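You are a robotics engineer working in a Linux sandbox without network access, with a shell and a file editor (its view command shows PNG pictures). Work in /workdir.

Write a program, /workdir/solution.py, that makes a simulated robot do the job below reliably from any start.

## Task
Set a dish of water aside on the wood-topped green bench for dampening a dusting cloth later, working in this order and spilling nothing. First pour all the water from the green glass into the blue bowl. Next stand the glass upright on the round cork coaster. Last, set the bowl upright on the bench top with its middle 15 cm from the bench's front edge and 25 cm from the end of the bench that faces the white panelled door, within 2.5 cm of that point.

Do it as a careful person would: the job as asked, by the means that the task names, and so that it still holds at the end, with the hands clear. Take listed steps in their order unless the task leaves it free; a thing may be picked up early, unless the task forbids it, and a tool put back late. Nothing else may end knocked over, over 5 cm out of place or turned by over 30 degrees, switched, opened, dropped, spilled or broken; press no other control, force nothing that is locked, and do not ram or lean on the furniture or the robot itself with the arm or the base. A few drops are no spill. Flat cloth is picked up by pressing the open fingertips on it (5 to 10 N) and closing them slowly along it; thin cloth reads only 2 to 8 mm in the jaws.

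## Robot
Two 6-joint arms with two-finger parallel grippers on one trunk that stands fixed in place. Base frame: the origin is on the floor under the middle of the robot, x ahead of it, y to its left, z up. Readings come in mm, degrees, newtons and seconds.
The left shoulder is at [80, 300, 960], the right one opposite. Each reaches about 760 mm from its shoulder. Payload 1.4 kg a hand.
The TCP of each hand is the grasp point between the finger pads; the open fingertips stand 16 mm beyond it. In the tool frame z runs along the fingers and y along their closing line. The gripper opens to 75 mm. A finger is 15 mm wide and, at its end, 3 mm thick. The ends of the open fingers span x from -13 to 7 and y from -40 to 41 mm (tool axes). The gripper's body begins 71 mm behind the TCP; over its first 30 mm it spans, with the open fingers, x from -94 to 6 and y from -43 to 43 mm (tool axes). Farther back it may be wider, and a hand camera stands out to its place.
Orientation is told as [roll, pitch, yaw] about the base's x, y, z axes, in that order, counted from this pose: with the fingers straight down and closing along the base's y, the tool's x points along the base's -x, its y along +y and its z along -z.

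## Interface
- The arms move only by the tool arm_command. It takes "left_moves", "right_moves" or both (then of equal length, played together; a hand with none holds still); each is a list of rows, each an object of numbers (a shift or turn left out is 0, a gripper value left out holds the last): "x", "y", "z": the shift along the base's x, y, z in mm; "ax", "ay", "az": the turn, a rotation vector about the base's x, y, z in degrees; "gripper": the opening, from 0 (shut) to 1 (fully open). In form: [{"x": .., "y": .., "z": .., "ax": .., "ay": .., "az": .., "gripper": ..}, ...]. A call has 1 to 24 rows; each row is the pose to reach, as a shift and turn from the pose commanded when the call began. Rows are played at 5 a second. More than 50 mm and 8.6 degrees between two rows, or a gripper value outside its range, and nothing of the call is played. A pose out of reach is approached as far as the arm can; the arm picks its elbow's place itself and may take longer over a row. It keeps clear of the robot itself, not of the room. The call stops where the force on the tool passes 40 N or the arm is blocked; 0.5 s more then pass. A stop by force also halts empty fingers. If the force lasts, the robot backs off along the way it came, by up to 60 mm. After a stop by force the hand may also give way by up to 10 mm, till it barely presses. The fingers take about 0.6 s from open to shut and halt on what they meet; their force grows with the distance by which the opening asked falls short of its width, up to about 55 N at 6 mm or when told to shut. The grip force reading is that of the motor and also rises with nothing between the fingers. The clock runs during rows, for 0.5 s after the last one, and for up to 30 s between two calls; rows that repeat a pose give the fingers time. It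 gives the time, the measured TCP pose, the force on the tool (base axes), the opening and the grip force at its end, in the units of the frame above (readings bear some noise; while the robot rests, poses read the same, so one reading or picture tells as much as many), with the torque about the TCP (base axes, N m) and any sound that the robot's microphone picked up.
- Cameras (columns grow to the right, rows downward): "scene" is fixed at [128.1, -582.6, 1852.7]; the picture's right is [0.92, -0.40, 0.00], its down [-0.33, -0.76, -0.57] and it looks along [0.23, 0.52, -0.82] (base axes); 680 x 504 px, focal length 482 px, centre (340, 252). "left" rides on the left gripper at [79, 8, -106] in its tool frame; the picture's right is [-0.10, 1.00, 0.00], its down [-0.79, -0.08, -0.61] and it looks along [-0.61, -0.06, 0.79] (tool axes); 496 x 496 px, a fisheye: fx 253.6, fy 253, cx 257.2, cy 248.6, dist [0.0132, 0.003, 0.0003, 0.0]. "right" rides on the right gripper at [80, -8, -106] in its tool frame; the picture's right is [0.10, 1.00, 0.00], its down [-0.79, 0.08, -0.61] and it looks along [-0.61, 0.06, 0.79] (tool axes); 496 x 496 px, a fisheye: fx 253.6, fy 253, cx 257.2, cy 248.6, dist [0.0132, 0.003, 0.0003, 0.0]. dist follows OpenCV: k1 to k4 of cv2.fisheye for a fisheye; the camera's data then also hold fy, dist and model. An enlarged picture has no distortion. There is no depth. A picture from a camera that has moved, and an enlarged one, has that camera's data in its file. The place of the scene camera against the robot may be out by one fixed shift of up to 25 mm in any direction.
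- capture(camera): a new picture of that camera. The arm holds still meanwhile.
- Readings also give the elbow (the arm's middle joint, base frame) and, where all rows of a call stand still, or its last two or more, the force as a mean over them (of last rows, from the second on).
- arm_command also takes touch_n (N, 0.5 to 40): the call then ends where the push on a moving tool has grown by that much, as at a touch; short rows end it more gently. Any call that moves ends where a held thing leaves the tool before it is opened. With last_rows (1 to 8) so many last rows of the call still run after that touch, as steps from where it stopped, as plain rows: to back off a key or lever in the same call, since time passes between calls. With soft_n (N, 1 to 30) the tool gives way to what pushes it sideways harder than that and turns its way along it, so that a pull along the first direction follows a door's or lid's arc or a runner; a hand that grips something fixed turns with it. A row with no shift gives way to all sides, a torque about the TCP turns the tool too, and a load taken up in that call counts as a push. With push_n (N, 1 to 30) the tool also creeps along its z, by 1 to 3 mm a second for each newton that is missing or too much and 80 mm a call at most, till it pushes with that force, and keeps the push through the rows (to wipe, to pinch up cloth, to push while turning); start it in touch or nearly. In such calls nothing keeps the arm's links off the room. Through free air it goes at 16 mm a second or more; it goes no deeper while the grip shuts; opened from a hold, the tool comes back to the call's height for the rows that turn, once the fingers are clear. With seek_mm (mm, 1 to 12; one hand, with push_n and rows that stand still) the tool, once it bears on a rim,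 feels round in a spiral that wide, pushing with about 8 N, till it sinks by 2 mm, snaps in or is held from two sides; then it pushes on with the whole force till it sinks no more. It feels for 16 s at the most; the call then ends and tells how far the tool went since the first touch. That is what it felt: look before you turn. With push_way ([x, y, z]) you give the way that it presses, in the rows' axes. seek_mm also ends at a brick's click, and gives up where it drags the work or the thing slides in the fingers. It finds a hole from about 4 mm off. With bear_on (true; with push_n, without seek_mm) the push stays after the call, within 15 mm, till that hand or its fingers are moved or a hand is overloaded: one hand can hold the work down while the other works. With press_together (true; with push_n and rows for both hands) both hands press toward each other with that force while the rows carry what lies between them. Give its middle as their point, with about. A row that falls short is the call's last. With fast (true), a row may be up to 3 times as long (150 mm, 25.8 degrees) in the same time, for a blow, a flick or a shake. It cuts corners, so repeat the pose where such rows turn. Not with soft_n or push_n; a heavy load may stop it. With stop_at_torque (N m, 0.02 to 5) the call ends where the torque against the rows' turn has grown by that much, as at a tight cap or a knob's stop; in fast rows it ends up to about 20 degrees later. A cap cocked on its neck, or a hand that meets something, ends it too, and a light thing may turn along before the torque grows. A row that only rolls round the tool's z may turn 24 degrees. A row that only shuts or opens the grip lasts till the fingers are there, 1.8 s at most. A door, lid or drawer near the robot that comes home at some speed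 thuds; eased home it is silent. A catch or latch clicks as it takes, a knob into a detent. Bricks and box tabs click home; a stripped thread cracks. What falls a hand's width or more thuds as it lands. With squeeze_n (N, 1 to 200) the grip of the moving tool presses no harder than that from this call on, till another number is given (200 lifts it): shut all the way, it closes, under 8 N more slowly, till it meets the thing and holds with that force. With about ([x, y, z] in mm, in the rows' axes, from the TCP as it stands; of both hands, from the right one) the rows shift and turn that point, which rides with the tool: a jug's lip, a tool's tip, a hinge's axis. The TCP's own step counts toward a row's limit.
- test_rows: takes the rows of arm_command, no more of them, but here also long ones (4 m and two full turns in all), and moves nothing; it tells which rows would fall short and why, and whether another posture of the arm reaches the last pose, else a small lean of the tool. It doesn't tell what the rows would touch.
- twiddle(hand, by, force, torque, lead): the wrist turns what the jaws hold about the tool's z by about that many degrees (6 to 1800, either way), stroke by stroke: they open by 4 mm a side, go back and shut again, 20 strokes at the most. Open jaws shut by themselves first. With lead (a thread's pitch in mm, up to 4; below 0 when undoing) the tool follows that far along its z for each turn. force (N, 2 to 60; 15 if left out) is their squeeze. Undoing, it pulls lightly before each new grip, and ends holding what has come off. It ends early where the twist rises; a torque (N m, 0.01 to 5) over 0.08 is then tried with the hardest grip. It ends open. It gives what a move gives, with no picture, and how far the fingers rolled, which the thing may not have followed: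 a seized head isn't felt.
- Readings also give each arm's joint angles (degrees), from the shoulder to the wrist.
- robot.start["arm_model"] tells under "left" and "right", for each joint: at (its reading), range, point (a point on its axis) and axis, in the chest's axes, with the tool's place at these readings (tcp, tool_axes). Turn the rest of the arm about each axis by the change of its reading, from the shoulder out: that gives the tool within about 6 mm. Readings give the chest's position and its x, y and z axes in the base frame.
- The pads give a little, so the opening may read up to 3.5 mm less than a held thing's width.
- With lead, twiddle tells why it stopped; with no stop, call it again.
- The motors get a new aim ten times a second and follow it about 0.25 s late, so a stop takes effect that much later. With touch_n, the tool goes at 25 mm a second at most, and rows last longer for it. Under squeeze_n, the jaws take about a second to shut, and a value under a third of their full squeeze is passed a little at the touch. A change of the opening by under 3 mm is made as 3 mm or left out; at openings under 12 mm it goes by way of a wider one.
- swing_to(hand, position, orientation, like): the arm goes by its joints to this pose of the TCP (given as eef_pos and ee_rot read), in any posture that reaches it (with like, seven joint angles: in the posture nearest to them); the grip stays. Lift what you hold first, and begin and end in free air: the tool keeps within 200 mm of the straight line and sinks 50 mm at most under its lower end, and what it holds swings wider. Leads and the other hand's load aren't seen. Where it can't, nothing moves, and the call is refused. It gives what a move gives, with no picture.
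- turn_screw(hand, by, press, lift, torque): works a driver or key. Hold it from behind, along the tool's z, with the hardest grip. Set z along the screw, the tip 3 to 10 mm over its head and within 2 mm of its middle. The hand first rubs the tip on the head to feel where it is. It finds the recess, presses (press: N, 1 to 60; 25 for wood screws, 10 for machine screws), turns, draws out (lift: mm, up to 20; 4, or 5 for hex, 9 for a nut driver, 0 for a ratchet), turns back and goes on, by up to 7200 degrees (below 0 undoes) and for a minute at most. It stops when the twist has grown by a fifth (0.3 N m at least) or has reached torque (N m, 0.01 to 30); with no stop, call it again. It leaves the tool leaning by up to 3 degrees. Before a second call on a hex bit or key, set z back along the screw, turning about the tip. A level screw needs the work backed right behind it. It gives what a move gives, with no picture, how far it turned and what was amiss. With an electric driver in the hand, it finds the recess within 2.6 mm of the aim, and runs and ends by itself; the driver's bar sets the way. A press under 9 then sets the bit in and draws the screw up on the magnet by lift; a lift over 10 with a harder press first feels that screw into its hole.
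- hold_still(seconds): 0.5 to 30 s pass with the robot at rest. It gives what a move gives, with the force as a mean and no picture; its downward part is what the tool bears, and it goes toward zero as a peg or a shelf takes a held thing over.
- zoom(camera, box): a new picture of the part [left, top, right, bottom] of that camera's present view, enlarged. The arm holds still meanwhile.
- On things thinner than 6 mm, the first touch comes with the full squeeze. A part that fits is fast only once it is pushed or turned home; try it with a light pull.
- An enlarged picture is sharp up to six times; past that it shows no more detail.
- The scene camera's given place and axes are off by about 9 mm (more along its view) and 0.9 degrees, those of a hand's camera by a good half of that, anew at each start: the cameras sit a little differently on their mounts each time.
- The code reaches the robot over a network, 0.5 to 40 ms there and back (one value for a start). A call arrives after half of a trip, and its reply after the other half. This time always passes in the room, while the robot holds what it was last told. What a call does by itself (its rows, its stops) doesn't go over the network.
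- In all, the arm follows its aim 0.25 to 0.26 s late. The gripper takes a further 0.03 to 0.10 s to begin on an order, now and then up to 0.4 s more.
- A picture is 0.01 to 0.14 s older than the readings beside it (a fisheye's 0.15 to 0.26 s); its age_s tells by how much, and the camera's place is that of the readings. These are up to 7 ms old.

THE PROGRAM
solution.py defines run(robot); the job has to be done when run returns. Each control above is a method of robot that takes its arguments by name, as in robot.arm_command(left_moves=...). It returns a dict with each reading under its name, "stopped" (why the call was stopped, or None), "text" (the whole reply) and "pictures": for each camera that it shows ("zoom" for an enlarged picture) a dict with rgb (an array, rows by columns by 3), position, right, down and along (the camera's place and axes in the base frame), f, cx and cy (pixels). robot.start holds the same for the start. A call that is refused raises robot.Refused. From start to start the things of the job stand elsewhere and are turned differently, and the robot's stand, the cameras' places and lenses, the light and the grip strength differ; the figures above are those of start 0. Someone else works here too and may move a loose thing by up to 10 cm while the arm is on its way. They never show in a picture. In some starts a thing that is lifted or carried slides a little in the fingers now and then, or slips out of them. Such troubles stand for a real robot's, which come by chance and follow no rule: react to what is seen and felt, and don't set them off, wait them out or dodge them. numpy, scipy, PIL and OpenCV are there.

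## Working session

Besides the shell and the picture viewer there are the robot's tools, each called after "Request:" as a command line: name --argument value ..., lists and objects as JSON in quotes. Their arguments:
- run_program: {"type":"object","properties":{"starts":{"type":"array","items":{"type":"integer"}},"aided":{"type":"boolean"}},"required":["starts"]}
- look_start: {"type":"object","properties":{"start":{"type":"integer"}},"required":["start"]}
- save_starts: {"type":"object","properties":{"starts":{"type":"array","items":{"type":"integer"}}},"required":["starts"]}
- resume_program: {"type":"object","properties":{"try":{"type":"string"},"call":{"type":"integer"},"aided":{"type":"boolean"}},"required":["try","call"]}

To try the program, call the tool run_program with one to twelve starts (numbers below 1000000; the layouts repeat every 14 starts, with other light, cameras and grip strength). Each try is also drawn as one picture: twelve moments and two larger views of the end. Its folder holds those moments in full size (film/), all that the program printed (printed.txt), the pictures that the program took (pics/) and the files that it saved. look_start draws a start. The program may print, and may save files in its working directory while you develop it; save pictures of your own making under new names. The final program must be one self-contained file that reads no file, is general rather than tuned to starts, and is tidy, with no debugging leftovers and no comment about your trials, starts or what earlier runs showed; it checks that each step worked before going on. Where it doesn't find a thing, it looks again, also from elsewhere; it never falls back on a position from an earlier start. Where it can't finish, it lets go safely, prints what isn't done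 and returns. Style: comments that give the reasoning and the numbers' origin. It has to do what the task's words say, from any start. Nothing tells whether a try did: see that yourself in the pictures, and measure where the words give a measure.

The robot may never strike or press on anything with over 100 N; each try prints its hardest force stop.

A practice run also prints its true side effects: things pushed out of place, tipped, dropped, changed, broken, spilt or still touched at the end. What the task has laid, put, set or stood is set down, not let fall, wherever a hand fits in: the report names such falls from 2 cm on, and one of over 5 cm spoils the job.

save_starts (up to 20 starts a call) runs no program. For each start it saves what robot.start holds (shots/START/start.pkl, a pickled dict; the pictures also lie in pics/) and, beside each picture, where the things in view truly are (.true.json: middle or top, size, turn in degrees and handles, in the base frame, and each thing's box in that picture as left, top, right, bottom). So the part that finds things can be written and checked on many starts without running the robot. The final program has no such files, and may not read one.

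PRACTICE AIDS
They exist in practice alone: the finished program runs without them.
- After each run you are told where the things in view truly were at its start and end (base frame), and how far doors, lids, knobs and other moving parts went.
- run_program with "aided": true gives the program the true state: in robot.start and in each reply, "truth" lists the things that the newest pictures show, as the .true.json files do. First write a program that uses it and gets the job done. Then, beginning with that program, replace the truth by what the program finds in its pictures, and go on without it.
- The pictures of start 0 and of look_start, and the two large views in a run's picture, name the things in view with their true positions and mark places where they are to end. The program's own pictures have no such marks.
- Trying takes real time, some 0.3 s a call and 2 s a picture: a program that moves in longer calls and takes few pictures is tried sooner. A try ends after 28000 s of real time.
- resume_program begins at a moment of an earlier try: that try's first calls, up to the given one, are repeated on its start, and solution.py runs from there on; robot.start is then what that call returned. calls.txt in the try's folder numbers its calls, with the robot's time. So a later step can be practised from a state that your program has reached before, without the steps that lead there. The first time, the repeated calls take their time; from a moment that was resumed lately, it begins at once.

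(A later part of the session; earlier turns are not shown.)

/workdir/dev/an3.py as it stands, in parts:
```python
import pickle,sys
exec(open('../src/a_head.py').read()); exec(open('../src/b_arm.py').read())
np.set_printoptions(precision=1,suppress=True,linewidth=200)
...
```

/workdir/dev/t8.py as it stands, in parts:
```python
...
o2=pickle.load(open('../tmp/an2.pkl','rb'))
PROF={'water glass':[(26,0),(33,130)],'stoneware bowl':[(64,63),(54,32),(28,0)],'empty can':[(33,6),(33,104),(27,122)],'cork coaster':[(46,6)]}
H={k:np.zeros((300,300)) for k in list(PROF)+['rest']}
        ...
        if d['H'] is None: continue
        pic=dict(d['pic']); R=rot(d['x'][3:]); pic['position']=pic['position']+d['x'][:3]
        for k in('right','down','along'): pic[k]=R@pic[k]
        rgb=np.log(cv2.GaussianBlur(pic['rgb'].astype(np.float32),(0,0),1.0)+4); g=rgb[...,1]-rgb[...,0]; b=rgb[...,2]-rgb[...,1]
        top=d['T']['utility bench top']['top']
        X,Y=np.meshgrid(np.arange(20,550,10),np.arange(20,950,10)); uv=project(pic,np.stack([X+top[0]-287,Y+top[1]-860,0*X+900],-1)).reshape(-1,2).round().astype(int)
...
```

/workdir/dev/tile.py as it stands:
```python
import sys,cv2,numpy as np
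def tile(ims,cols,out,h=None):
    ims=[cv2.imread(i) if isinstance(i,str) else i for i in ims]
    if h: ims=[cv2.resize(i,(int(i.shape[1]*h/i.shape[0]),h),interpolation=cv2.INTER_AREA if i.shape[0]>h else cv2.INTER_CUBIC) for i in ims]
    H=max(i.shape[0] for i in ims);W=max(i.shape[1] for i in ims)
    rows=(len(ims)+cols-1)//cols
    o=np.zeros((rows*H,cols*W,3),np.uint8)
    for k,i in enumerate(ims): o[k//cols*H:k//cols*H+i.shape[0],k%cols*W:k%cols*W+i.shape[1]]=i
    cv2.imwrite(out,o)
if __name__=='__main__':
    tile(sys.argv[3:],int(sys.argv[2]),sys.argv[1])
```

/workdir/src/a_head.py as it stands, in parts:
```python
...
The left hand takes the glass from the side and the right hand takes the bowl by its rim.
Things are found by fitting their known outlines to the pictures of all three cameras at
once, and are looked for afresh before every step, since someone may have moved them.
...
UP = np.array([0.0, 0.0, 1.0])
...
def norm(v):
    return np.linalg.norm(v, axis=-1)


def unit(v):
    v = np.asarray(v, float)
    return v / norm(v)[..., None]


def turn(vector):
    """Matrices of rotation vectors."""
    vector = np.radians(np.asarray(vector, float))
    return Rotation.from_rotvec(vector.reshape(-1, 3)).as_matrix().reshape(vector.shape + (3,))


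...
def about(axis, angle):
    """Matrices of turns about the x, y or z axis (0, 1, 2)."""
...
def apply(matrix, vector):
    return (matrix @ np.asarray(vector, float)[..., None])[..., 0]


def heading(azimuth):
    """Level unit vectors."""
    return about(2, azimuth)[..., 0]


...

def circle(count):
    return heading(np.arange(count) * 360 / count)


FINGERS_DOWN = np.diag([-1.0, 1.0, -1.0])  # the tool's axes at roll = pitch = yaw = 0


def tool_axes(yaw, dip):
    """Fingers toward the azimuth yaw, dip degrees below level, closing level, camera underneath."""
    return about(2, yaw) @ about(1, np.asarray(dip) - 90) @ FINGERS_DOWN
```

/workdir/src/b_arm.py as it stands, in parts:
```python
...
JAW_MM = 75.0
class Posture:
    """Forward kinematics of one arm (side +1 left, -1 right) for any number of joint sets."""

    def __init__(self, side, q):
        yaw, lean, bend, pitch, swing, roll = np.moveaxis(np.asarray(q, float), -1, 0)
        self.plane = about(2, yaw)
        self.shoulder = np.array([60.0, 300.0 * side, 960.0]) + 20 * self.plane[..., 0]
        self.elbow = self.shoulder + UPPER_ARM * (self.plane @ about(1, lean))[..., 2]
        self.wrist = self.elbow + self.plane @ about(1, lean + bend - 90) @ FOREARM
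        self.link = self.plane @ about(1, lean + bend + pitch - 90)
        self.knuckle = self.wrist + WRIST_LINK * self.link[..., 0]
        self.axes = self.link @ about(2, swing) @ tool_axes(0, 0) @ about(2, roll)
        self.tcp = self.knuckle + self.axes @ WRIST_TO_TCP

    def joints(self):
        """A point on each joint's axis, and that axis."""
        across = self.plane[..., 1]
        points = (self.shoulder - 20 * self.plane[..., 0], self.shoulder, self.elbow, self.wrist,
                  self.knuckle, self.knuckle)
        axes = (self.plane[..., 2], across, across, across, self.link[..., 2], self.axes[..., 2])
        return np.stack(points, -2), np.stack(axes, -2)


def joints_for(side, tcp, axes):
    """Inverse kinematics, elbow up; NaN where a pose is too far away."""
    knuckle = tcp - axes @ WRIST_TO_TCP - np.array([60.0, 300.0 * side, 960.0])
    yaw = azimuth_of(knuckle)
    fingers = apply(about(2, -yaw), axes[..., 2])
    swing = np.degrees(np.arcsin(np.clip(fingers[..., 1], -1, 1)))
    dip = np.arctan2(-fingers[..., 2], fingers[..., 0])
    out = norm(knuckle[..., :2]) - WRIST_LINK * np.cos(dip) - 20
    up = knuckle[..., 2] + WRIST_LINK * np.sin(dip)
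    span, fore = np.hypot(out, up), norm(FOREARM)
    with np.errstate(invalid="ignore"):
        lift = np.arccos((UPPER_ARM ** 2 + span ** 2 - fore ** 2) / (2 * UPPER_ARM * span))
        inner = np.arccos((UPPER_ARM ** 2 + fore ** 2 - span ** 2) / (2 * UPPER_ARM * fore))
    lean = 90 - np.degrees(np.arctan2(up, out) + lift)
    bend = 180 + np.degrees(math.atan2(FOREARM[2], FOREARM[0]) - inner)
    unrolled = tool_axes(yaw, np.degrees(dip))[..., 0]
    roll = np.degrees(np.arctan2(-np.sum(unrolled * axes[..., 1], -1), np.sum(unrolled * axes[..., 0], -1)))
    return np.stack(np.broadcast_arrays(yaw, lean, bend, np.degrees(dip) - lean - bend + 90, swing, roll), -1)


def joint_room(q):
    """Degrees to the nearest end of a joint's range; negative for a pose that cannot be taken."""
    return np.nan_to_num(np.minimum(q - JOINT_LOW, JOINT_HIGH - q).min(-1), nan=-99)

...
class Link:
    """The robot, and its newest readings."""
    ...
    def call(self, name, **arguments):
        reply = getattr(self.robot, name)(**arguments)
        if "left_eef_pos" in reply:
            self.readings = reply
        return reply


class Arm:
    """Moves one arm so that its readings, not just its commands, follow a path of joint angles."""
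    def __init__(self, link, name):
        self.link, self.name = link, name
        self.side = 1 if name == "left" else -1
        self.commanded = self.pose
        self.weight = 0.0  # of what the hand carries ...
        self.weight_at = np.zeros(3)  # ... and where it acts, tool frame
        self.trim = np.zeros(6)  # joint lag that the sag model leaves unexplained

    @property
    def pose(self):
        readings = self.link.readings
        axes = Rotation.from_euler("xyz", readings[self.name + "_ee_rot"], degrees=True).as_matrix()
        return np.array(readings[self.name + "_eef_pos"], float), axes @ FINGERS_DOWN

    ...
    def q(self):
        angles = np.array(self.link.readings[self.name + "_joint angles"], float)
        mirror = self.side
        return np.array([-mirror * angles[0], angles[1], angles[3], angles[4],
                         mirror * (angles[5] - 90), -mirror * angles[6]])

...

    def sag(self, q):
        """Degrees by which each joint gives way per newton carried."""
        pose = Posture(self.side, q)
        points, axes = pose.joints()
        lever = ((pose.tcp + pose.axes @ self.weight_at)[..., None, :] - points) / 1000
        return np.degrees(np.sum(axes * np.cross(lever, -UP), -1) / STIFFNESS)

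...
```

View /workdir/tmp/a.png

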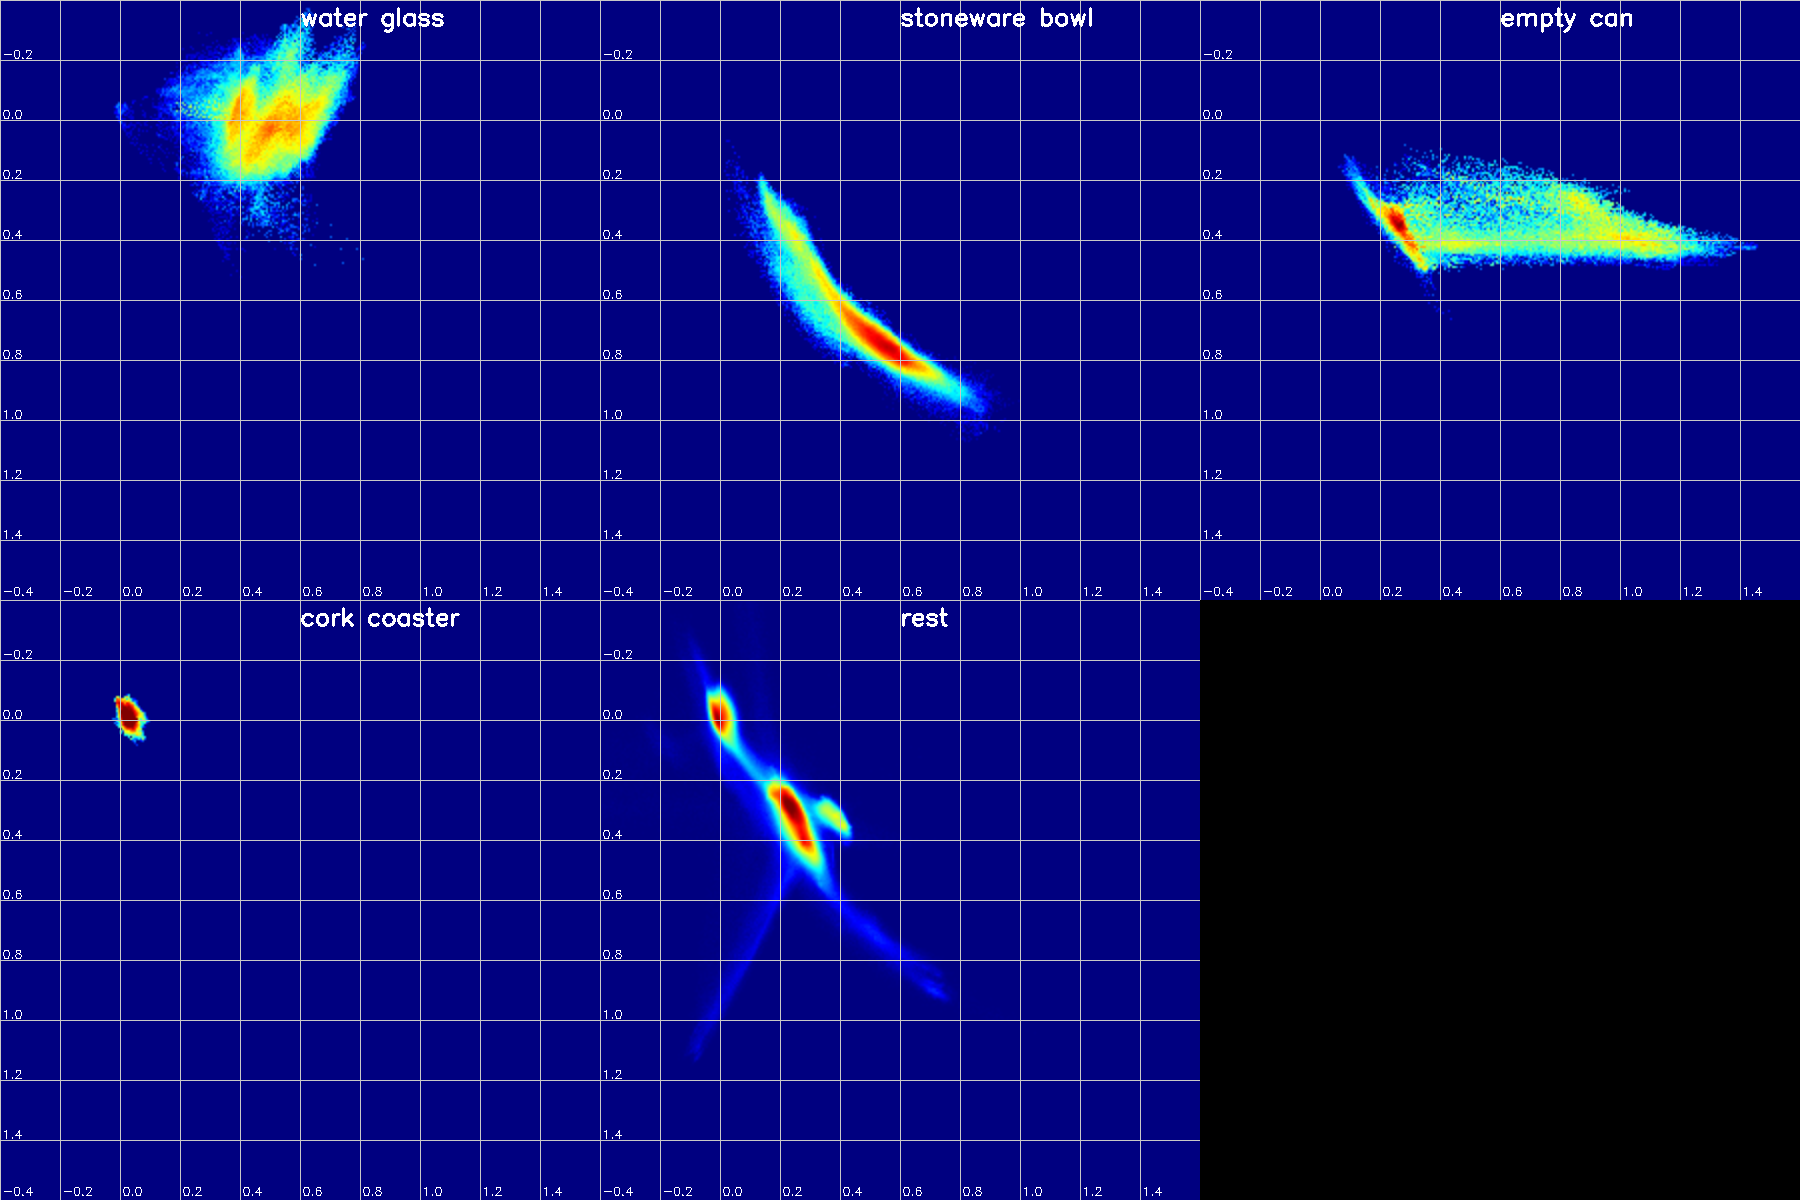

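```bash
cd /workdir; python - <<'EOF'
s=open('src/b_arm.py').read()
s=s.replace('''    def __init__(self, side, q):
        yaw, lean, bend, pitch, swing, roll = np.moveaxis(np.asarray(q, float), -1, 0)
        self.plane = about(2, yaw)
        self.shoulder = np.array([60.0, 300.0 * side, 960.0]) + 20 * self.plane[..., 0]
''','''    def __init__(self, side, q, shift=0.0):
        yaw, lean, bend, pitch, swing, roll = np.moveaxis(np.asarray(q, float), -1, 0)
        self.side = side
        self.plane = about(2, yaw)
        self.shoulder = np.array([60.0, 300.0 * side, 960.0]) + shift + 20 * self.plane[..., 0]
''')
s=s.replace('''        return np.stack(points, -2), np.stack(axes, -2)

''','''        return np.stack(points, -2), np.stack(axes, -2)

    def balls(self, width):
        """Middles and radii of balls that cover the hand (as in hand_balls) and then the arm."""
        hand = hand_balls(self.side, width)
        links = [(self.knuckle + 60 * self.link[..., 2], 45), (self.wrist, 50), (self.elbow, 55)]
        links += [(self.wrist + k / 5 * (self.elbow - self.wrist), 44) for k in range(1, 5)]
        links += [(self.elbow + k / 4 * (self.shoulder - self.elbow), 48) for k in range(1, 5)]
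        middles = [placed(self.tcp, self.axes, hand[:, :3]), np.stack([link[0] for link in links], -2)]
        return np.concatenate(middles, -2), np.r_[hand[:, 3], [link[1] for link in links]]


FINGER_BALLS, GRIPPER_BALLS, HAND_BALLS = 14, 27, 32  # the first so many balls of an arm


def hand_balls(side, width):
    """Rows of x, y, z, radius in the tool frame: the given sizes of the gripper, and its looks."""
    finger = [(-3, 2, 7, 10), (-10, 5, -10, 15), (-8, 10, -32, 16), (-35, 8, -30, 16),
              (-10, 14, -52, 17), (-42, 14, -52, 17), (-80, 14, -55, 17)]
    fingers = [(x, sign * (y + width / 2), z, radius) for sign in (1, -1) for x, y, z, radius in finger]
    rail = [(x, y, -78, 19) for x in (-8, -46, -84) for y in (-32, 0, 32)]
    motor = [(-44, 0, -115, 34), (-44, 0, -145, 34), (-44, 0, -175, 42), (-84, 0, -100, 22)]
    camera = [(x, 4 * side, -124, 12) for x in (5, 25, 45, 65)] + [(88, 8 * side, -120, 17)]
    return np.array(fingers + rail + motor + camera, float)

''')
s=s.replace('''        self.trim = np.zeros(6)  # joint lag that the sag model leaves unexplained
''','''        self.trim = np.zeros(6)  # joint lag that the sag model leaves unexplained
        self.offset, self.shift = np.zeros(6), np.zeros(3)  # true against read: joints, and the whole arm
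''')
s=s.replace('''    def sag(self, q):''','''    def posture(self, q=None):
        """Where the arm truly is at the joint readings q."""
        return Posture(self.side, (self.q if q is None else q) + self.offset, self.shift)

    def joints_for(self, tcp, axes):
        """The joint readings at which the tool truly has this pose."""
        return joints_for(self.side, tcp - self.shift, axes) - self.offset

    def sag(self, q):''')
open('src/b_arm.py','w').write(s)
s=open('src/a_head.py').read()
s=s.replace('''def heading(azimuth):''','''def placed(origin, axes, points):
    """A body's points in the frame in which its origin and axes are given."""
    return origin[..., None, :] + points @ np.swapaxes(axes, -1, -2)


def heading(azimuth):''')
s=s.replace('''def circle(count):
    return heading(np.arange(count) * 360 / count)
''','''def circle(count):
    return heading(np.arange(count) * 360 / count)


def grid(*values):
    """All combinations, one a row."""
    return np.stack(np.meshgrid(*values, indexing="ij"), -1).reshape(-1, len(values)).astype(float)


def ramp(value, zero, one):
    return np.clip((value - zero) / (one - zero), 0, 1)
''')
open('src/a_head.py','w').write(s)
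EOF
cat > src/c_sight.py <<'EOF'

# ---------------------------------------------------------------- what things look like

# The bench frame has its origin on the top at the front corner by the door, x to the wall and y
# along the front edge. The robot faces the bench, with the door to its right. Sizes of the
# furniture and of the things are measured from their outlines in pictures.
BENCH_HEIGHT, BENCH_DEPTH, BENCH_SLAB = 900.0, 576.0, 25.0
WORK_LENGTH = 1150.0  # of the bench from the door end that is within the arms' reach

# Straight stretches of an open finger's outline as its hand's camera sees it, tool frame.
FINGER_EDGES = np.array([[(-33.4, 37.5, -21.7), (-12.0, 37.5, 9.8)],
                         [(6.5, 39.9, 12.9), (6.5, 43.5, -7.6)],
                         [(6.5, 46.0, -16.3), (6.5, 56.6, -41.7)]])

# Weights on log red, green and blue that give more inside a thing's outline than outside it.
WOOD_TINT, FINGER_TINT = (1.0, -1.0, 0.0), (-0.1, -0.1, -0.1)


class Thing:
    """A round thing, given as rings of (radius, height)."""

    def __init__(self, name, rings, tint):
        self.name, self.rings, self.tint = name, np.array(rings, float), tint
        self.radius, self.height = self.rings.max(0)
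        self.flat = self.height < 10
        self.holder = None  # the arm in whose tool frame its pose is kept, else the base frame
        self.rest = np.eye(3)  # its axes in that frame, but for a small estimated tilt
        self.known = False
        self.seen = self.missed = False  # in the last look: found; place in plain view but empty

    def surface(self, count):
        return np.concatenate([radius * circle(count) + height * UP for radius, height in self.rings])

    def rim_points(self, feet, axes, eye):
        """For many poses at once, 24 points round the outline and the way out of it at each."""
        middle, axes = feet + axes * self.height / 2, axes[:, None]
        ray = unit(middle - eye)[:, None]
        side = unit(np.cross(ray, axes) + 1e-9)
        turns = circle(12) @ about(2, 15).T
        out = turns[:, :1] * side + turns[:, 1:2] * np.cross(side, ray)
        along = np.sum(out * axes, -1, keepdims=True)
        radial = out - along * axes
        rings = self.rings[np.argmax(along * self.rings[:, 1] + norm(radial)[..., None] * self.rings[:, 0], -1)]
        points = feet[:, None] + rings[..., 1:] * axes + rings[..., :1] * unit(radial)
        if self.flat:
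            out = radial
        points, out = (np.concatenate([a, (a + np.roll(a, 1, 1)) / 2], 1) for a in (points, unit(out)))
        if self.flat:
            return middle[:, None] + self.radius * unit(out) + axes * self.height / 2, unit(out)
        return points, unit(out)

    def outline(self, eye, count=48):
        """Points evenly spread along the outline seen from eye, and its direction there; own frame."""
        points = self.surface(72)
        ahead = unit(points.mean(0) - eye)
        side = unit(np.cross(ahead, UP) + 1e-9)
        depth = np.maximum((points - eye) @ ahead, 1.0)
        flat = (points - eye) @ np.transpose([side, np.cross(ahead, side)]) / depth[:, None]
        hull = cv2.convexHull((1000 * flat).astype(np.float32), returnPoints=False)[:, 0]
        following = np.roll(hull, -1)
        done = np.r_[0, np.cumsum(norm(flat[following] - flat[hull]))]
        part, k = np.modf(np.interp((np.arange(count) + 0.5) / count * done[-1], done, np.arange(len(done))))
        start, end = points[hull[k.astype(int)]], points[following[k.astype(int)]]
        return start + part[:, None] * (end - start), end - start


def colour_maps(logs, wood):
    """How much each pixel looks like each thing, 0 to 1.

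    Hues are log ratios counted from those of the bench's wood, which takes out the camera's
    colour cast. As (green/red, blue/green) they are about: glass (0.5, 0), bowl (0.55, 0.75),
    the can's print (1, 0.4), its lid and all that is grey (0.25, 0.35), cupboard (0.37, 0.3).
    Cork is barely yellower than the wood, but brighter, and is told by the step at its rim.
    """
    green, blue = logs[..., 1] - logs[..., 0] - wood[0], logs[..., 2] - logs[..., 1] - wood[1]
    teal = ramp(green, 0.45, 0.7) * ramp(blue, 0.15, 0.25) * ramp(blue, 0.6, 0.5)
    grey = ramp(blue, 0.15, 0.25) * ramp(blue, 0.6, 0.5)
    return {"bench": ramp(green, 0.16, 0.06),
            "glass": ramp(green - blue, 0.1, 0.25) * ramp(blue, 0.32, 0.2),
            "bowl": ramp(blue, 0.42, 0.58) * ramp(green, 0.1, 0.3),
            "can": 0.5 * grey + teal,
            "coaster": (logs[..., 1] + 2 * np.clip(green, -0.1, 0.08)) / 0.15}


class View:
    """One picture, with its lens."""

    def __init__(self, camera, picture, wood=None):
        self.camera = camera
        self.origin = np.array(picture["position"], float)
        self.axes = Rotation.from_matrix(np.transpose([picture[k] for k in ("right", "down", "along")])).as_matrix()
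        self.focus = np.array([picture["f"], picture.get("fy", picture["f"])])
        self.centre = np.array([picture["cx"], picture["cy"]])
        self.bend = picture["dist"] if picture.get("model") == "fisheye" else None
        # The blur takes out the grain, and the 4 keeps the logarithms of dark pixels tame.
        self.colour = cv2.GaussianBlur(picture["rgb"].astype(np.float32), (0, 0), 0.7) + 4
        if self.bend is not None:
            rows, columns = np.indices(self.colour.shape[:2])
            self.colour[np.hypot(columns - self.centre[0], rows - self.centre[1]) > 280] = np.nan  # unlit corners
        logs = np.log(self.colour)
        if wood is None:  # the bench is the reddest wide surface in the room
            hues = np.diff(logs[np.isfinite(logs[..., 0])], axis=-1)
            wood = np.median(hues[hues[:, 0] < np.percentile(hues[:, 0], 4) + 0.06], 0).astype(np.float32)
        self.wood = wood
        self.maps = colour_maps(logs, wood)

    def pixels(self, rays):
        across, depth = rays[..., :2], rays[..., 2:]
        if self.bend is None:
            return self.centre + self.focus * across / np.maximum(depth, 1e-3 * norm(rays)[..., None])
        radius = norm(across)[..., None] + 1e-12
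        angle = np.arctan2(radius, depth)
        return self.centre + self.focus * across / radius * angle * np.polyval([*self.bend[::-1], 1], angle ** 2)

    def sample(self, image, rays):
        """Values of an image along rays given as a table; NaN outside the picture."""
        return cv2.remap(image, self.pixels(rays).astype(np.float32), None, cv2.INTER_LINEAR,
                         borderMode=cv2.BORDER_CONSTANT, borderValue=(np.nan,) * 4)

    def edges(self, rays, normals, spans, tint):
        """Pixels outward along each normal to where the tint steps down; NaN where it doesn't."""
        half = int(2 * spans.max()) + 7
        offsets = np.arange(-half, half + 1) / 2
        angles = offsets[:, None] / self.focus[0]
        colours = self.sample(self.colour, rays[:, None] * np.cos(angles) + normals[:, None] * np.sin(angles))
        values = np.log(colours) @ tint
        steps = np.nan_to_num(values[:, 2:-10] - values[:, 10:-2])
        nearness = np.exp(-(offsets[6:-6] / spans[:, None]) ** 2) * (np.abs(offsets[6:-6]) <= spans[:, None])
        rows, best = np.arange(len(rays)), np.argmax(steps * nearness, 1)
        # Colours mix linearly across a blurred edge, so the share of the inner one places it finely.
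        window = colours[rows[:, None], best[:, None] + np.arange(13)]
        window = window - window[:, -1:]
        share = np.sum(window * window[:, :1], -1) / (np.sum(window[:, :1] ** 2, -1) + 1e-6)
        found = offsets[best + 6] + (np.clip(share, 0, 1).sum(1) - 6.5) / 2
        return np.where(steps[rows, best] > 0.07, found, np.nan)


# ---------------------------------------------------------------- where things are

class Belief:
    """A joint Gaussian estimate of named groups of numbers."""

    def __init__(self):
        self.mean, self.cov, self.index = np.zeros(0), np.zeros((0, 0)), {}

    def copy(self):
        twin = Belief()
        twin.mean, twin.cov, twin.index = self.mean.copy(), self.cov.copy(), self.index
        return twin

    def reset(self, name, mean, sigma):
        if name not in self.index:
            self.index[name] = np.arange(len(sigma)) + len(self.mean)
            self.mean, self.cov = np.pad(self.mean, (0, len(sigma))), np.pad(self.cov, (0, len(sigma)))
        i = self.index[name]
        self.mean[i] = mean
        self.cov[i] = self.cov[:, i] = 0
        self.blur(name, sigma)

    def blur(self, name, sigma):
        i = self.index[name]
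        self.cov[i, i] += np.square(sigma)

    def given(self, slopes, values, weights):
        """The estimate after measurements values = slopes @ numbers, and how badly they fit it."""
        known = np.linalg.inv(self.cov)
        surprise = values - slopes @ self.mean
        after = self.copy()
        after.cov = np.linalg.inv(known + (slopes.T * weights) @ slopes)
        step = after.cov @ (slopes.T @ (weights * surprise))
        after.mean += step
        return after, step @ known @ step + weights @ (surprise - slopes @ step) ** 2


# Spreads of a thing's foot (x, y, z) and tilt (two angles): as a search places it, and of a change.
STANDING_FOUND, STANDING_MOVED = np.array([6, 6, 0.3, 0.05, 0.05]), np.array([50, 50, 0.3, 0.05, 0.05])
HELD_FOUND, HELD_MOVED = np.array([4, 4, 4, 3, 3]), np.array([20, 20, 20, 12, 12])


class World:
    """Keeps one estimate of the bench, the things, the cameras' mounts and the arms' errors.

    An arm's readings are off by some degrees in each joint and by a shift of the whole arm.
    The bench's edges and the things' outlines, seen from several postures, tell these errors,
    and the fingers' outlines tell how each camera sits on its hand.
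    """

    def __init__(self, link, arms):
        self.link, self.arms = link, {arm.name: arm for arm in arms}
        self.glass = Thing("glass", [(26.1, 0), (33.0, 130)], (-1.0, 1.4, -0.4))
        self.bowl = Thing("bowl", [(28, 0), (38, 12), (50, 22), (54, 32), (59, 42), (61.5, 52), (64.4, 63)],
                          (-0.5, 0.0, 0.5))
        self.can = Thing("can", [(33, 6), (33, 104), (27, 122)], (-1.0, 1.0, 0.0))
        self.coaster = Thing("coaster", [(46.5, 6)], (-1.0, 2.0, 0.0))
        self.things = [self.glass, self.bowl, self.can, self.coaster]
        self.front_known = self.end_known = False
        self.wood, self.mounts, self.last_q = {}, {}, {}
        self.belief = Belief()
        self.belief.reset("bench", (400, -450, 0), (200, 200, 1))  # front, end, yaw
        self.belief.reset("scene", 0, (15, 15, 15, 0.8, 0.8, 0.8))  # shift, turn
        for arm in arms:
            (tcp, axes), view = arm.pose, View(arm.name, link.robot.start["pictures"][arm.name])
            self.mounts[arm.name] = (view.origin - tcp) @ axes, axes.T @ view.axes
            self.last_q[arm.name] = arm.q
            self.belief.reset(arm.name, 0, (1, 1, 1, 3, 2.5, 2.5, 12, 8, 6))  # joints, shift
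            self.belief.reset(arm.name + " camera", 0, (5, 5, 5, 0.4, 0.4, 0.4))
        for thing in self.things:
            self.belief.reset(thing.name, 0, STANDING_MOVED)

    # Frames are (origin, axes), worked out for the estimate or for a whole table of its variants.

    def numbers(self, name, state=None):
        return (self.belief.mean if state is None else state)[..., self.belief.index[name]]

    def frame(self, body, state=None):
        """Of the bench, a tool or a thing."""
        numbers = self.numbers(body if isinstance(body, str) else body.name, state)
        if body == "bench":
            return numbers * [1, 1, 0] + BENCH_HEIGHT * UP, about(2, numbers[..., 2])
        if isinstance(body, Arm):
            posture = Posture(body.side, body.q + numbers[..., :6], numbers[..., 6:])
            return posture.tcp, posture.axes
        foot, axes = self.own_pose(body, state)
        if body.holder:
            tcp, tool = self.frame(body.holder, state)
            return tcp + apply(tool, foot), tool @ axes
        return foot, axes

    def own_pose(self, thing, state=None):
        numbers = self.numbers(thing.name, state)
        return numbers[..., :3], thing.rest @ about(0, numbers[..., 3]) @ about(1, numbers[..., 4])

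    def foot(self, thing):
        return self.frame(thing)[0].copy()

    def in_bench(self, points):
        origin, axes = self.frame("bench")
        return (points - origin) @ axes

    def on_bench(self, x, y):
        origin, axes = self.frame("bench")
        return origin + np.multiply.outer(x, axes[:, 0]) + np.multiply.outer(y, axes[:, 1])

    def ground(self, points):
        """The points dropped onto the bench, or onto the coaster where that lies under them."""
        points = np.array(points, float)
        on_coaster = self.coaster.known & (norm((points - self.foot(self.coaster))[..., :2]) < self.coaster.radius)
        points[..., 2] = BENCH_HEIGHT + self.coaster.height * on_coaster
        return points

    def camera(self, view, state=None):
        if view.camera == "scene":
            numbers = self.numbers("scene", state)
            return view.origin + numbers[..., :3], turn(numbers[..., 3:]) @ view.axes
        numbers = self.numbers(view.camera + " camera", state)
        (tcp, tool), (place, axes) = self.frame(self.arms[view.camera], state), self.mounts[view.camera]
        return tcp + apply(tool, place + numbers[..., :3]), tool @ turn(numbers[..., 3:]) @ axes

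    def rays(self, view, points):
        origin, axes = self.camera(view)
        return (points - origin) @ axes

    def attach(self, thing, arm):
        """From now on the thing rides with this arm's tool."""
        (foot, axes), (tcp, tool) = self.frame(thing), self.frame(arm)
        thing.holder, thing.rest = arm, tool.T @ axes
        self.belief.reset(thing.name, np.r_[(foot - tcp) @ tool, 0, 0], HELD_FOUND)

    def detach(self, thing):
        """From now on the thing stands where it is."""
        foot = self.ground(self.foot(thing))
        thing.holder, thing.rest = None, np.eye(3)
        self.belief.reset(thing.name, np.r_[foot, 0, 0], STANDING_FOUND)

    def look(self, *cameras):
        """Take a picture with each camera and bring the estimate up to date."""
        for thing in self.things:
            thing.seen = thing.missed = False
        for arm in self.arms.values():
            # Play and bending change the errors a little from one posture to the next.
            change = min(np.abs(arm.q - self.last_q[arm.name]).max() / 30, 1) ** 0.5
            self.belief.blur(arm.name, change * np.array([0.1, 0.1, 0.1, 0.3, 0.2, 0.2, 1, 1, 1]))
            self.last_q[arm.name] = arm.q
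        for camera in cameras:
            view = View(camera, self.link.call("capture", camera=camera)["pictures"][camera], self.wood.get(camera))
            self.wood[camera] = view.wood
            self.study(view)
        for arm in self.arms.values():
            arm.offset, arm.shift = np.split(self.numbers(arm.name), [6])

    def study(self, view):
        if not self.front_known:
            self.front_known = self.find_bench_edge(view, 0)
            if not self.front_known:
                return
        prior = self.belief.copy()
        self.fit(view, [], prior)
        if not self.end_known and self.find_bench_edge(view, 1):
            self.end_known = True
            prior.mean[prior.index["bench"][1]] = self.numbers("bench")[1]
        # Every thing is first fitted as if it had been moved, so that a move cannot mislead the fit.
        new = [thing for thing in self.things if not thing.known]
        found = [thing for thing in self.things if self.search(view, thing, prior)]

        def loosened(things):
            belief = prior.copy()
            for thing in things:
                belief.blur(thing.name, HELD_MOVED if thing.holder else STANDING_MOVED)
            return belief

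        measured = self.fit(view, found, loosened(found))
        # Then only those count as moved that the picture cannot be explained without: chance
        # lowers the misfit by 15 less than once in a hundred times.
        moved = [thing for thing in found if thing in new]
        while len(moved) < len(found):
            misfit = {thing: loosened(moved + [thing]).given(*measured)[1] for thing in found if thing not in moved}
            suspect = min(misfit, key=misfit.get)
            if loosened(moved).given(*measured)[1] - misfit[suspect] < 15:
                break
            moved.append(suspect)
        self.belief = loosened(moved).given(*measured)[0]
        self.fit(view, found, loosened(moved), rounds=1)

    def find_bench_edge(self, view, which):
        """Scan for the front edge (0) or the end (1): the line with wood on its inner side only."""
        shifts = np.arange(-300, 300, 5.0)[:, None]
        along = np.linspace(30, (WORK_LENGTH, BENCH_DEPTH - 100)[which], 40)
        depths, sides = self.depths(view), []
        for inward in (15, -20):
            place = (shifts + inward, along)
            rays = self.rays(view, self.on_bench(*np.broadcast_arrays(*(place[::-1] if which else place))))
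            sides.append(np.where(view.sample(depths, rays) > norm(rays), view.sample(view.maps["bench"], rays), np.nan))
        score = np.nansum(sides[0] - sides[1], 1) / len(along)
        if score.max() < 0.3:
            return False
        numbers = self.numbers("bench")
        numbers[which] += shifts[score > 0.9 * score.max()].mean()
        self.belief.mean[self.belief.index["bench"]] = numbers
        self.belief.blur("bench", (0, 0, 0))
        return True

    def depths(self, view, but=None):
        """For each pixel, how far away the robot or a thing other than but hides what lies behind."""
        outlines = []
        for arm in self.arms.values():
            middles, radii = Posture(arm.side, arm.q + self.numbers(arm.name)[:6], self.numbers(arm.name)[6:]).balls(arm.width)
            own = arm.name == view.camera
            rays, radii = self.rays(view, middles[:GRIPPER_BALLS if own else None]), radii[:GRIPPER_BALLS if own else None]
            ahead = unit(rays)[:, None]
            side = unit(np.cross(ahead, [0.1, 1, 0]))
            rims = circle(12)[:, :1] * side + circle(12)[:, 1:2] * np.cross(ahead, side)
            outlines += zip(norm(rays) * (not own), rays[:, None] + rims * (radii[:, None, None] + 3 * (not own)))
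        for thing in self.things:
            if thing.known and thing is not but and not thing.flat:
                rays = self.rays(view, placed(*self.frame(thing), thing.surface(16) * [1.08, 1.08, 1.03]))
                outlines.append((norm(rays.mean(0)), rays))
        depths = np.full(view.colour.shape[:2], 1e4, np.float32)
        for depth, rays in sorted(outlines, key=lambda outline: -outline[0]):
            if unit(rays)[:, 2].min() > -0.2:
                cv2.fillConvexPoly(depths, cv2.convexHull(view.pixels(rays).round().astype(np.int32)), depth)
        return depths

    def likeness(self, view, thing, feet, axes, depths):
        """For each pose, the step in the thing's colour across its outline, and the share of it in view."""
        eye = self.camera(view)[0]
        points, out = thing.rim_points(feet, axes, eye)
        distance = norm(feet + axes * thing.height / 2 - eye)[:, None]
        sides = []
        for outward in (-4, 4) if thing.flat else (-11, 8):
            rays = self.rays(view, points + outward * out)
            sides.append(np.where(view.sample(depths, rays) > distance, view.sample(view.maps[thing.name], rays), np.nan))
        steps = np.clip(sides[0] - sides[1], -1, 1)
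        share = np.isfinite(steps).mean(1)
        # A small visible part proves little, however well it fits.
        return np.nansum(steps, 1) / steps.shape[1] / np.maximum(share, 0.6), share

    def search(self, view, thing, prior):
        """Try the thing at all places where it may be by now, and start its fit from the best."""
        foot, rest = self.own_pose(thing)
        eye = self.camera(view)[0]
        if thing.holder:  # between two flat fingers it can slide and swivel in their plane
            if thing.holder.name != view.camera:
                changes = np.zeros((1, 3))
            else:
                changes = grid(np.arange(-40, 41, 5), np.arange(-40, 41, 5), np.arange(-30, 31, 6))
            swivels = about(1, changes[:, 2])
            feet, rests = swivels @ foot + changes[:, [0, 0, 1]] * [1, 0, 1], swivels @ rest
            tcp, tool = self.frame(thing.holder)
            poses = tcp + feet @ tool.T, rests[..., 2] @ tool.T
        else:
            pitch = 4 if thing.flat else 8
            if thing.known:  # someone may move it by 100 mm, and the view may be off by some more
                offsets = grid(*[np.arange(-128, 129, pitch)] * 2)
                feet = foot + np.pad(offsets[norm(offsets) <= 128], ((0, 0), (0, 1)))
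            else:
                feet = self.on_bench(*grid(np.arange(20, BENCH_DEPTH - 20, pitch), np.arange(20, WORK_LENGTH, pitch)).T)
            feet = feet[self.in_bench(feet)[:, 0] > 10]
            if not thing.flat:
                feet = self.ground(feet)
            poses = feet, np.tile(UP, (len(feet), 1))
        if not len(feet):
            return False
        depths = self.depths(view, thing)
        parts = [self.likeness(view, thing, poses[0][k:k + 4000], poses[1][k:k + 4000], depths)
                 for k in range(0, len(feet), 4000)]
        score, share = np.concatenate(parts, 1)
        if thing.flat:  # seen from lower than 15 degrees it is a mere line
            steep = unit(eye - feet)[:, 2] > 0.26
            score, share = score * steep, share * steep
        self.debug = (feet, score, share)
        best = np.argmax(score)
        if score[best] < 0.42:
            thing.missed |= thing.known and share[np.argmin(norm(feet - foot))] > 0.7
            return False
        near = (score > 0.9 * score[best]) & (norm(feet - feet[best]) < 40)
        if thing.holder:
            if len(feet) > 1:
                tilt = (swivels[best] @ rest)[:, 2] @ thing.rest
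                angles = -math.degrees(math.atan2(tilt[1], tilt[2])), math.degrees(math.asin(tilt[0]))
                self.belief.reset(thing.name, np.r_[feet[best], angles], HELD_FOUND)
        else:
            self.belief.reset(thing.name, np.r_[feet[near, :2].mean(0), feet[best, 2], 0, 0], STANDING_FOUND)
            if thing.known:
                prior.mean[prior.index[thing.name][2]] = feet[best, 2]
            else:
                prior.reset(thing.name, self.numbers(thing.name), STANDING_FOUND)
        thing.known = thing.seen = True
        return True

    def outlines(self, view, things):
        """Edges to look for: body, points and directions in its frame, a point inside it, tint."""
        eye = self.camera(view)[0]
        over = self.in_bench(eye)
        # An edge that the camera sees from outside the bench shows the slab's lower rim.
        front, end = -BENCH_SLAB * (over[0] < 0), -BENCH_SLAB * (over[1] < 0)
        first = 20 if self.end_known else 250
        lines = [((0, first, front), (0, WORK_LENGTH, front))]
        if self.end_known:
            lines.append(((20, 0, end), (BENCH_DEPTH - 100, 0, end)))
        if view.camera != "scene":  # from above, a shelf hides the back edge
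            lines.append(((BENCH_DEPTH, first, 0), (BENCH_DEPTH, 900, 0)))
        for start, stop in np.array(lines, float):
            yield "bench", np.linspace(start, stop, 40), stop - start, np.array([BENCH_DEPTH / 2, 500, 0]), WOOD_TINT
        arm = self.arms.get(view.camera)
        if arm and arm.width > JAW_MM - 0.3 and not any(thing.holder for thing in self.things):
            for mirror in ([1, 1, 1], [1, -1, 1]):
                starts, stops = FINGER_EDGES[:, 0] * mirror, FINGER_EDGES[:, 1] * mirror
                yield (arm, np.linspace(starts, stops, 6).reshape(-1, 3), np.tile(stops - starts, (6, 1)),
                       np.array([-8.0, 44, -25]) * mirror, FINGER_TINT)
        for thing in things:
            foot, axes = self.frame(thing)
            yield (thing, *thing.outline((eye - foot) @ axes), thing.rings[:, 1].mean() * UP, thing.tint)

    def fit(self, view, things, prior, rounds=5):
        """Pull the outlines onto the picture's edges, searching only as far as the estimate is unsure."""
        depths = {body: self.depths(view, body) for body in ["bench"] + things}
        self.edges = {}
        for _ in range(rounds):
            mean = self.belief.mean
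            variants = np.vstack([mean, mean + 1e-3 * np.eye(len(mean))])
            eyes, cameras = self.camera(view, variants)
            found = []
            for body, points, directions, inside, tint in self.outlines(view, things):
                origins, axes = self.frame(body, variants)
                origins, axes = apply(cameras.transpose(0, 2, 1), origins - eyes), cameras.transpose(0, 2, 1) @ axes
                rays = placed(origins, axes, points)
                distance, middle, rays = norm(rays[0]), origins[0] + axes[0] @ inside, unit(rays)
                normals = unit(np.cross(directions @ axes[0].T, rays[0]))
                normals *= -np.sign(normals @ middle)[:, None]
                slopes = np.sum((rays[1:] - rays[0]) * normals, -1).T * view.focus[0] / 1e-3
                unsure = np.sqrt(np.sum(slopes @ self.belief.cov * slopes, 1))
                offsets = view.edges(rays[0], normals, np.clip(3 * unsure, 3, 40), tint)
                use = np.isfinite(offsets)
                if not isinstance(body, Arm):
                    use &= view.sample(depths[body], rays[:1])[0] > (distance if body == "bench" else norm(middle))
                # An edge is good to half a pixel and half a millimetre. Neighbours err alike, so
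                # a whole outline counts as eight points.
                scatter = np.maximum(np.hypot(0.5, 0.5 * view.focus[0] / distance), np.minimum(unsure, 12))
                found.append(np.c_[slopes, offsets + slopes @ mean, scatter, np.full(len(use), 8 / len(use))][use])
                self.edges[len(found)] = (body, rays[0][use], normals[use], offsets[use], points[use])
            found = np.vstack(found)
            slopes, (values, scatter, worth) = found[:, :-3], found[:, -3:].T
            for _ in range(4):  # stray edges lose their say
                weights = worth / (scatter ** 2 + (values - slopes @ self.belief.mean) ** 2 / 2)
                weights *= weights * scatter ** 2 / worth
                self.belief = prior.given(slopes, values, weights)[0]
        return slopes, values, weights
EOF
cat > dev/replay.py <<'EOF'
import pickle,sys,time
for f in ('a_head','b_arm','c_sight'): exec(open(f'/workdir/src/{f}.py').read())
from tile import tile
np.set_printoptions(precision=1,suppress=True,linewidth=200)
NAMES={'glass':'water glass','bowl':'stoneware bowl','can':'empty can','coaster':'cork coaster'}
class Fake:
    def __init__(s,log): s.start=log[0][2]; s.reply=None
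    def capture(s,camera): return s.reply
def drawing(world,view,pic,k=2):
    im=cv2.resize(pic['rgb'][...,::-1].copy(),None,fx=k,fy=k)
    d=cv2.resize(world.depths(view,None),None,fx=k,fy=k,interpolation=cv2.INTER_NEAREST)
    im[cv2.Canny((d<5e3).astype(np.uint8)*255,50,100)>0]=(255,0,255)
    for body,rays,normals,off,pts in world.edges.values():
        for u,r in zip(view.pixels(rays),off): cv2.circle(im,tuple(((u+.5)*k-.5).round().astype(int)),2,(0,255,0) if abs(r)<1 else (0,0,255),-1)
    return im
def replay(path,each=None):
    log=pickle.load(open(path,'rb')); robot=Fake(log); link=Link(robot); arms=[Arm(link,'left'),Arm(link,'right')]; world=World(link,arms)
    T={}
    for n,kw,r in log:
        for t in r.get('truth') or []: T[t['name']]=t
    study=world.study
    def spy(view): world.view=view; study(view)
    world.study=spy
    robot.reply=robot.start; world.look('scene')
    if each: each(world,T,'scene',robot.start['pictures']['scene'])
    for n,kw,r in log[1:]:
        if 'left_eef_pos' in r: link.readings=r
        if n=='capture':
            robot.reply=r; world.look(kw['camera'])
            if each: each(world,T,kw['camera'],r['pictures'][kw['camera']])
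    return world,T
def report(world,T,cam,pic=None):
    top=T['utility bench top']['top'] if 'utility bench top' in T else [667,430]
    b=world.numbers('bench'); line=f'{cam:5s} bench {b-[top[0]-287,top[1]-860,0]} {int(world.end_known)}'
    for t in world.things:
        e=world.foot(t)[:2]-T[NAMES[t.name]]['centre'][:2]
        line+=f' {t.name}{"+" if t.seen else "!" if t.missed else "-"}'+(str(e) if t.known else '')
    print(line)
if __name__=='__main__':
    for st in sys.argv[1:]:
        ims=[]
        def each(world,T,cam,pic):
            report(world,T,cam); ims.append(drawing(world,world.view,pic))
        t=time.time(); world,T=replay(f'/workdir/runs/006_start{st}/log.pkl',each); print('time',time.time()-t)
        for h in('left','right'): print(h,world.numbers(h),world.numbers(h+' camera'))
        tile([ims[i] for i in (0,2,5,9)],2,'/workdir/tmp/a.png',h=750)
EOF
cd dev; python replay.py 1
```

```text
scene bench [ 13.9 -19.7  -0.3] 1 glass+[ 20.3 -17.2] bowl+[ 19.4 -18. ] can+[ 24.3 -14.5] coaster+[ 20.3 -16.7]
scene bench [ 13.7 -21.   -0.2] 1 glass+[ 19.3 -20.3] bowl+[ 18.8 -21.2] can+[ 20.9 -18.1] coaster+[ 19.6 -20.5]
left  bench [ -4.5 -11.1   0. ] 1 glass+[-1.1 -9.6] bowl+[ -0.9 -10.2] can+[-0.4 -8.7] coaster+[ -1.8 -10. ]
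left  bench [ -9.8 -10.4  -0. ] 1 glass+[-5.5 -7.9] bowl+[-5.6 -8.3] can+[-4.7 -6.4] coaster+[-6.2 -7.6]
left  bench [-10.6 -10.2  -0.1] 1 glass+[-5.6 -7.6] bowl+[-5.7 -7.8] can+[-4.5 -6.1] coaster+[-6.2 -7.4]
left  bench [-11. -10.  -0.] 1 glass+[-6.2 -7.6] bowl+[-6.2 -7.8] can-[-5.3 -6.4] coaster+[-6.9 -7.6]
left  bench [-10.8 -10.2  -0. ] 1 glass+[-6.3 -7.5] bowl+[-6.3 -7.7] can-[-5.6 -6.2] coaster-[-7.1 -7.4]
left  bench [-10.9 -10.4   0. ] 1 glass+[-6.5 -7.2] bowl-[-6.5 -7.5] can+[-5.9 -5.8] coaster+[-7.4 -7. ]
left  bench [-11.1 -10.9   0. ] 1 glass+[-6.8 -7.7] bowl+[-6.8 -7.9] can+[-6.4 -6.5] coaster+[-7.9 -7.6]
right bench [-8.1 -7.4  0.1] 1 glass+[-4.4 -4.6] bowl+[-4.3 -5. ] can+[-4.2 -3.6] coaster+[-5.6 -4.7]
right bench [-5.7 -6.2  0.1] 1 glass+[-1.8 -4.4] bowl+[-1.6 -4.8] can-[-1.2 -3.5] coaster+[-2.6 -4.5]
right bench [-5.4 -6.2  0.1] 1 glass+[-1.5 -4.5] bowl+[-1.2 -4.9] can+[-0.7 -3.6] coaster+[-2.2 -4.7]
right bench [-5.4 -5.9  0.1] 1 glass+[-1.4 -4.4] bowl+[-1.2 -4.8] can+[-0.7 -3.4] coaster+[-2.2 -4.5]
right bench [-5.6 -5.6  0. ] 1 glass+[-1.5 -4.4] bowl+[-1.2 -4.8] can+[-0.6 -3.4] coaster+[-2.2 -4.4]
time 18.472662687301636
left [ 0.   0.2  0.6  5.8  0.2 -0.8 20.5 -3.  -1.3] [-6.9  2.2  0.2  0.5 -0.4 -0.1]
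right [ -0.1   0.5  -0.1  -2.   -0.2   1.3 -11.8  -4.2   6. ] [ 0.3  5.   0.6 -0.4 -0.2 -0.1]
```

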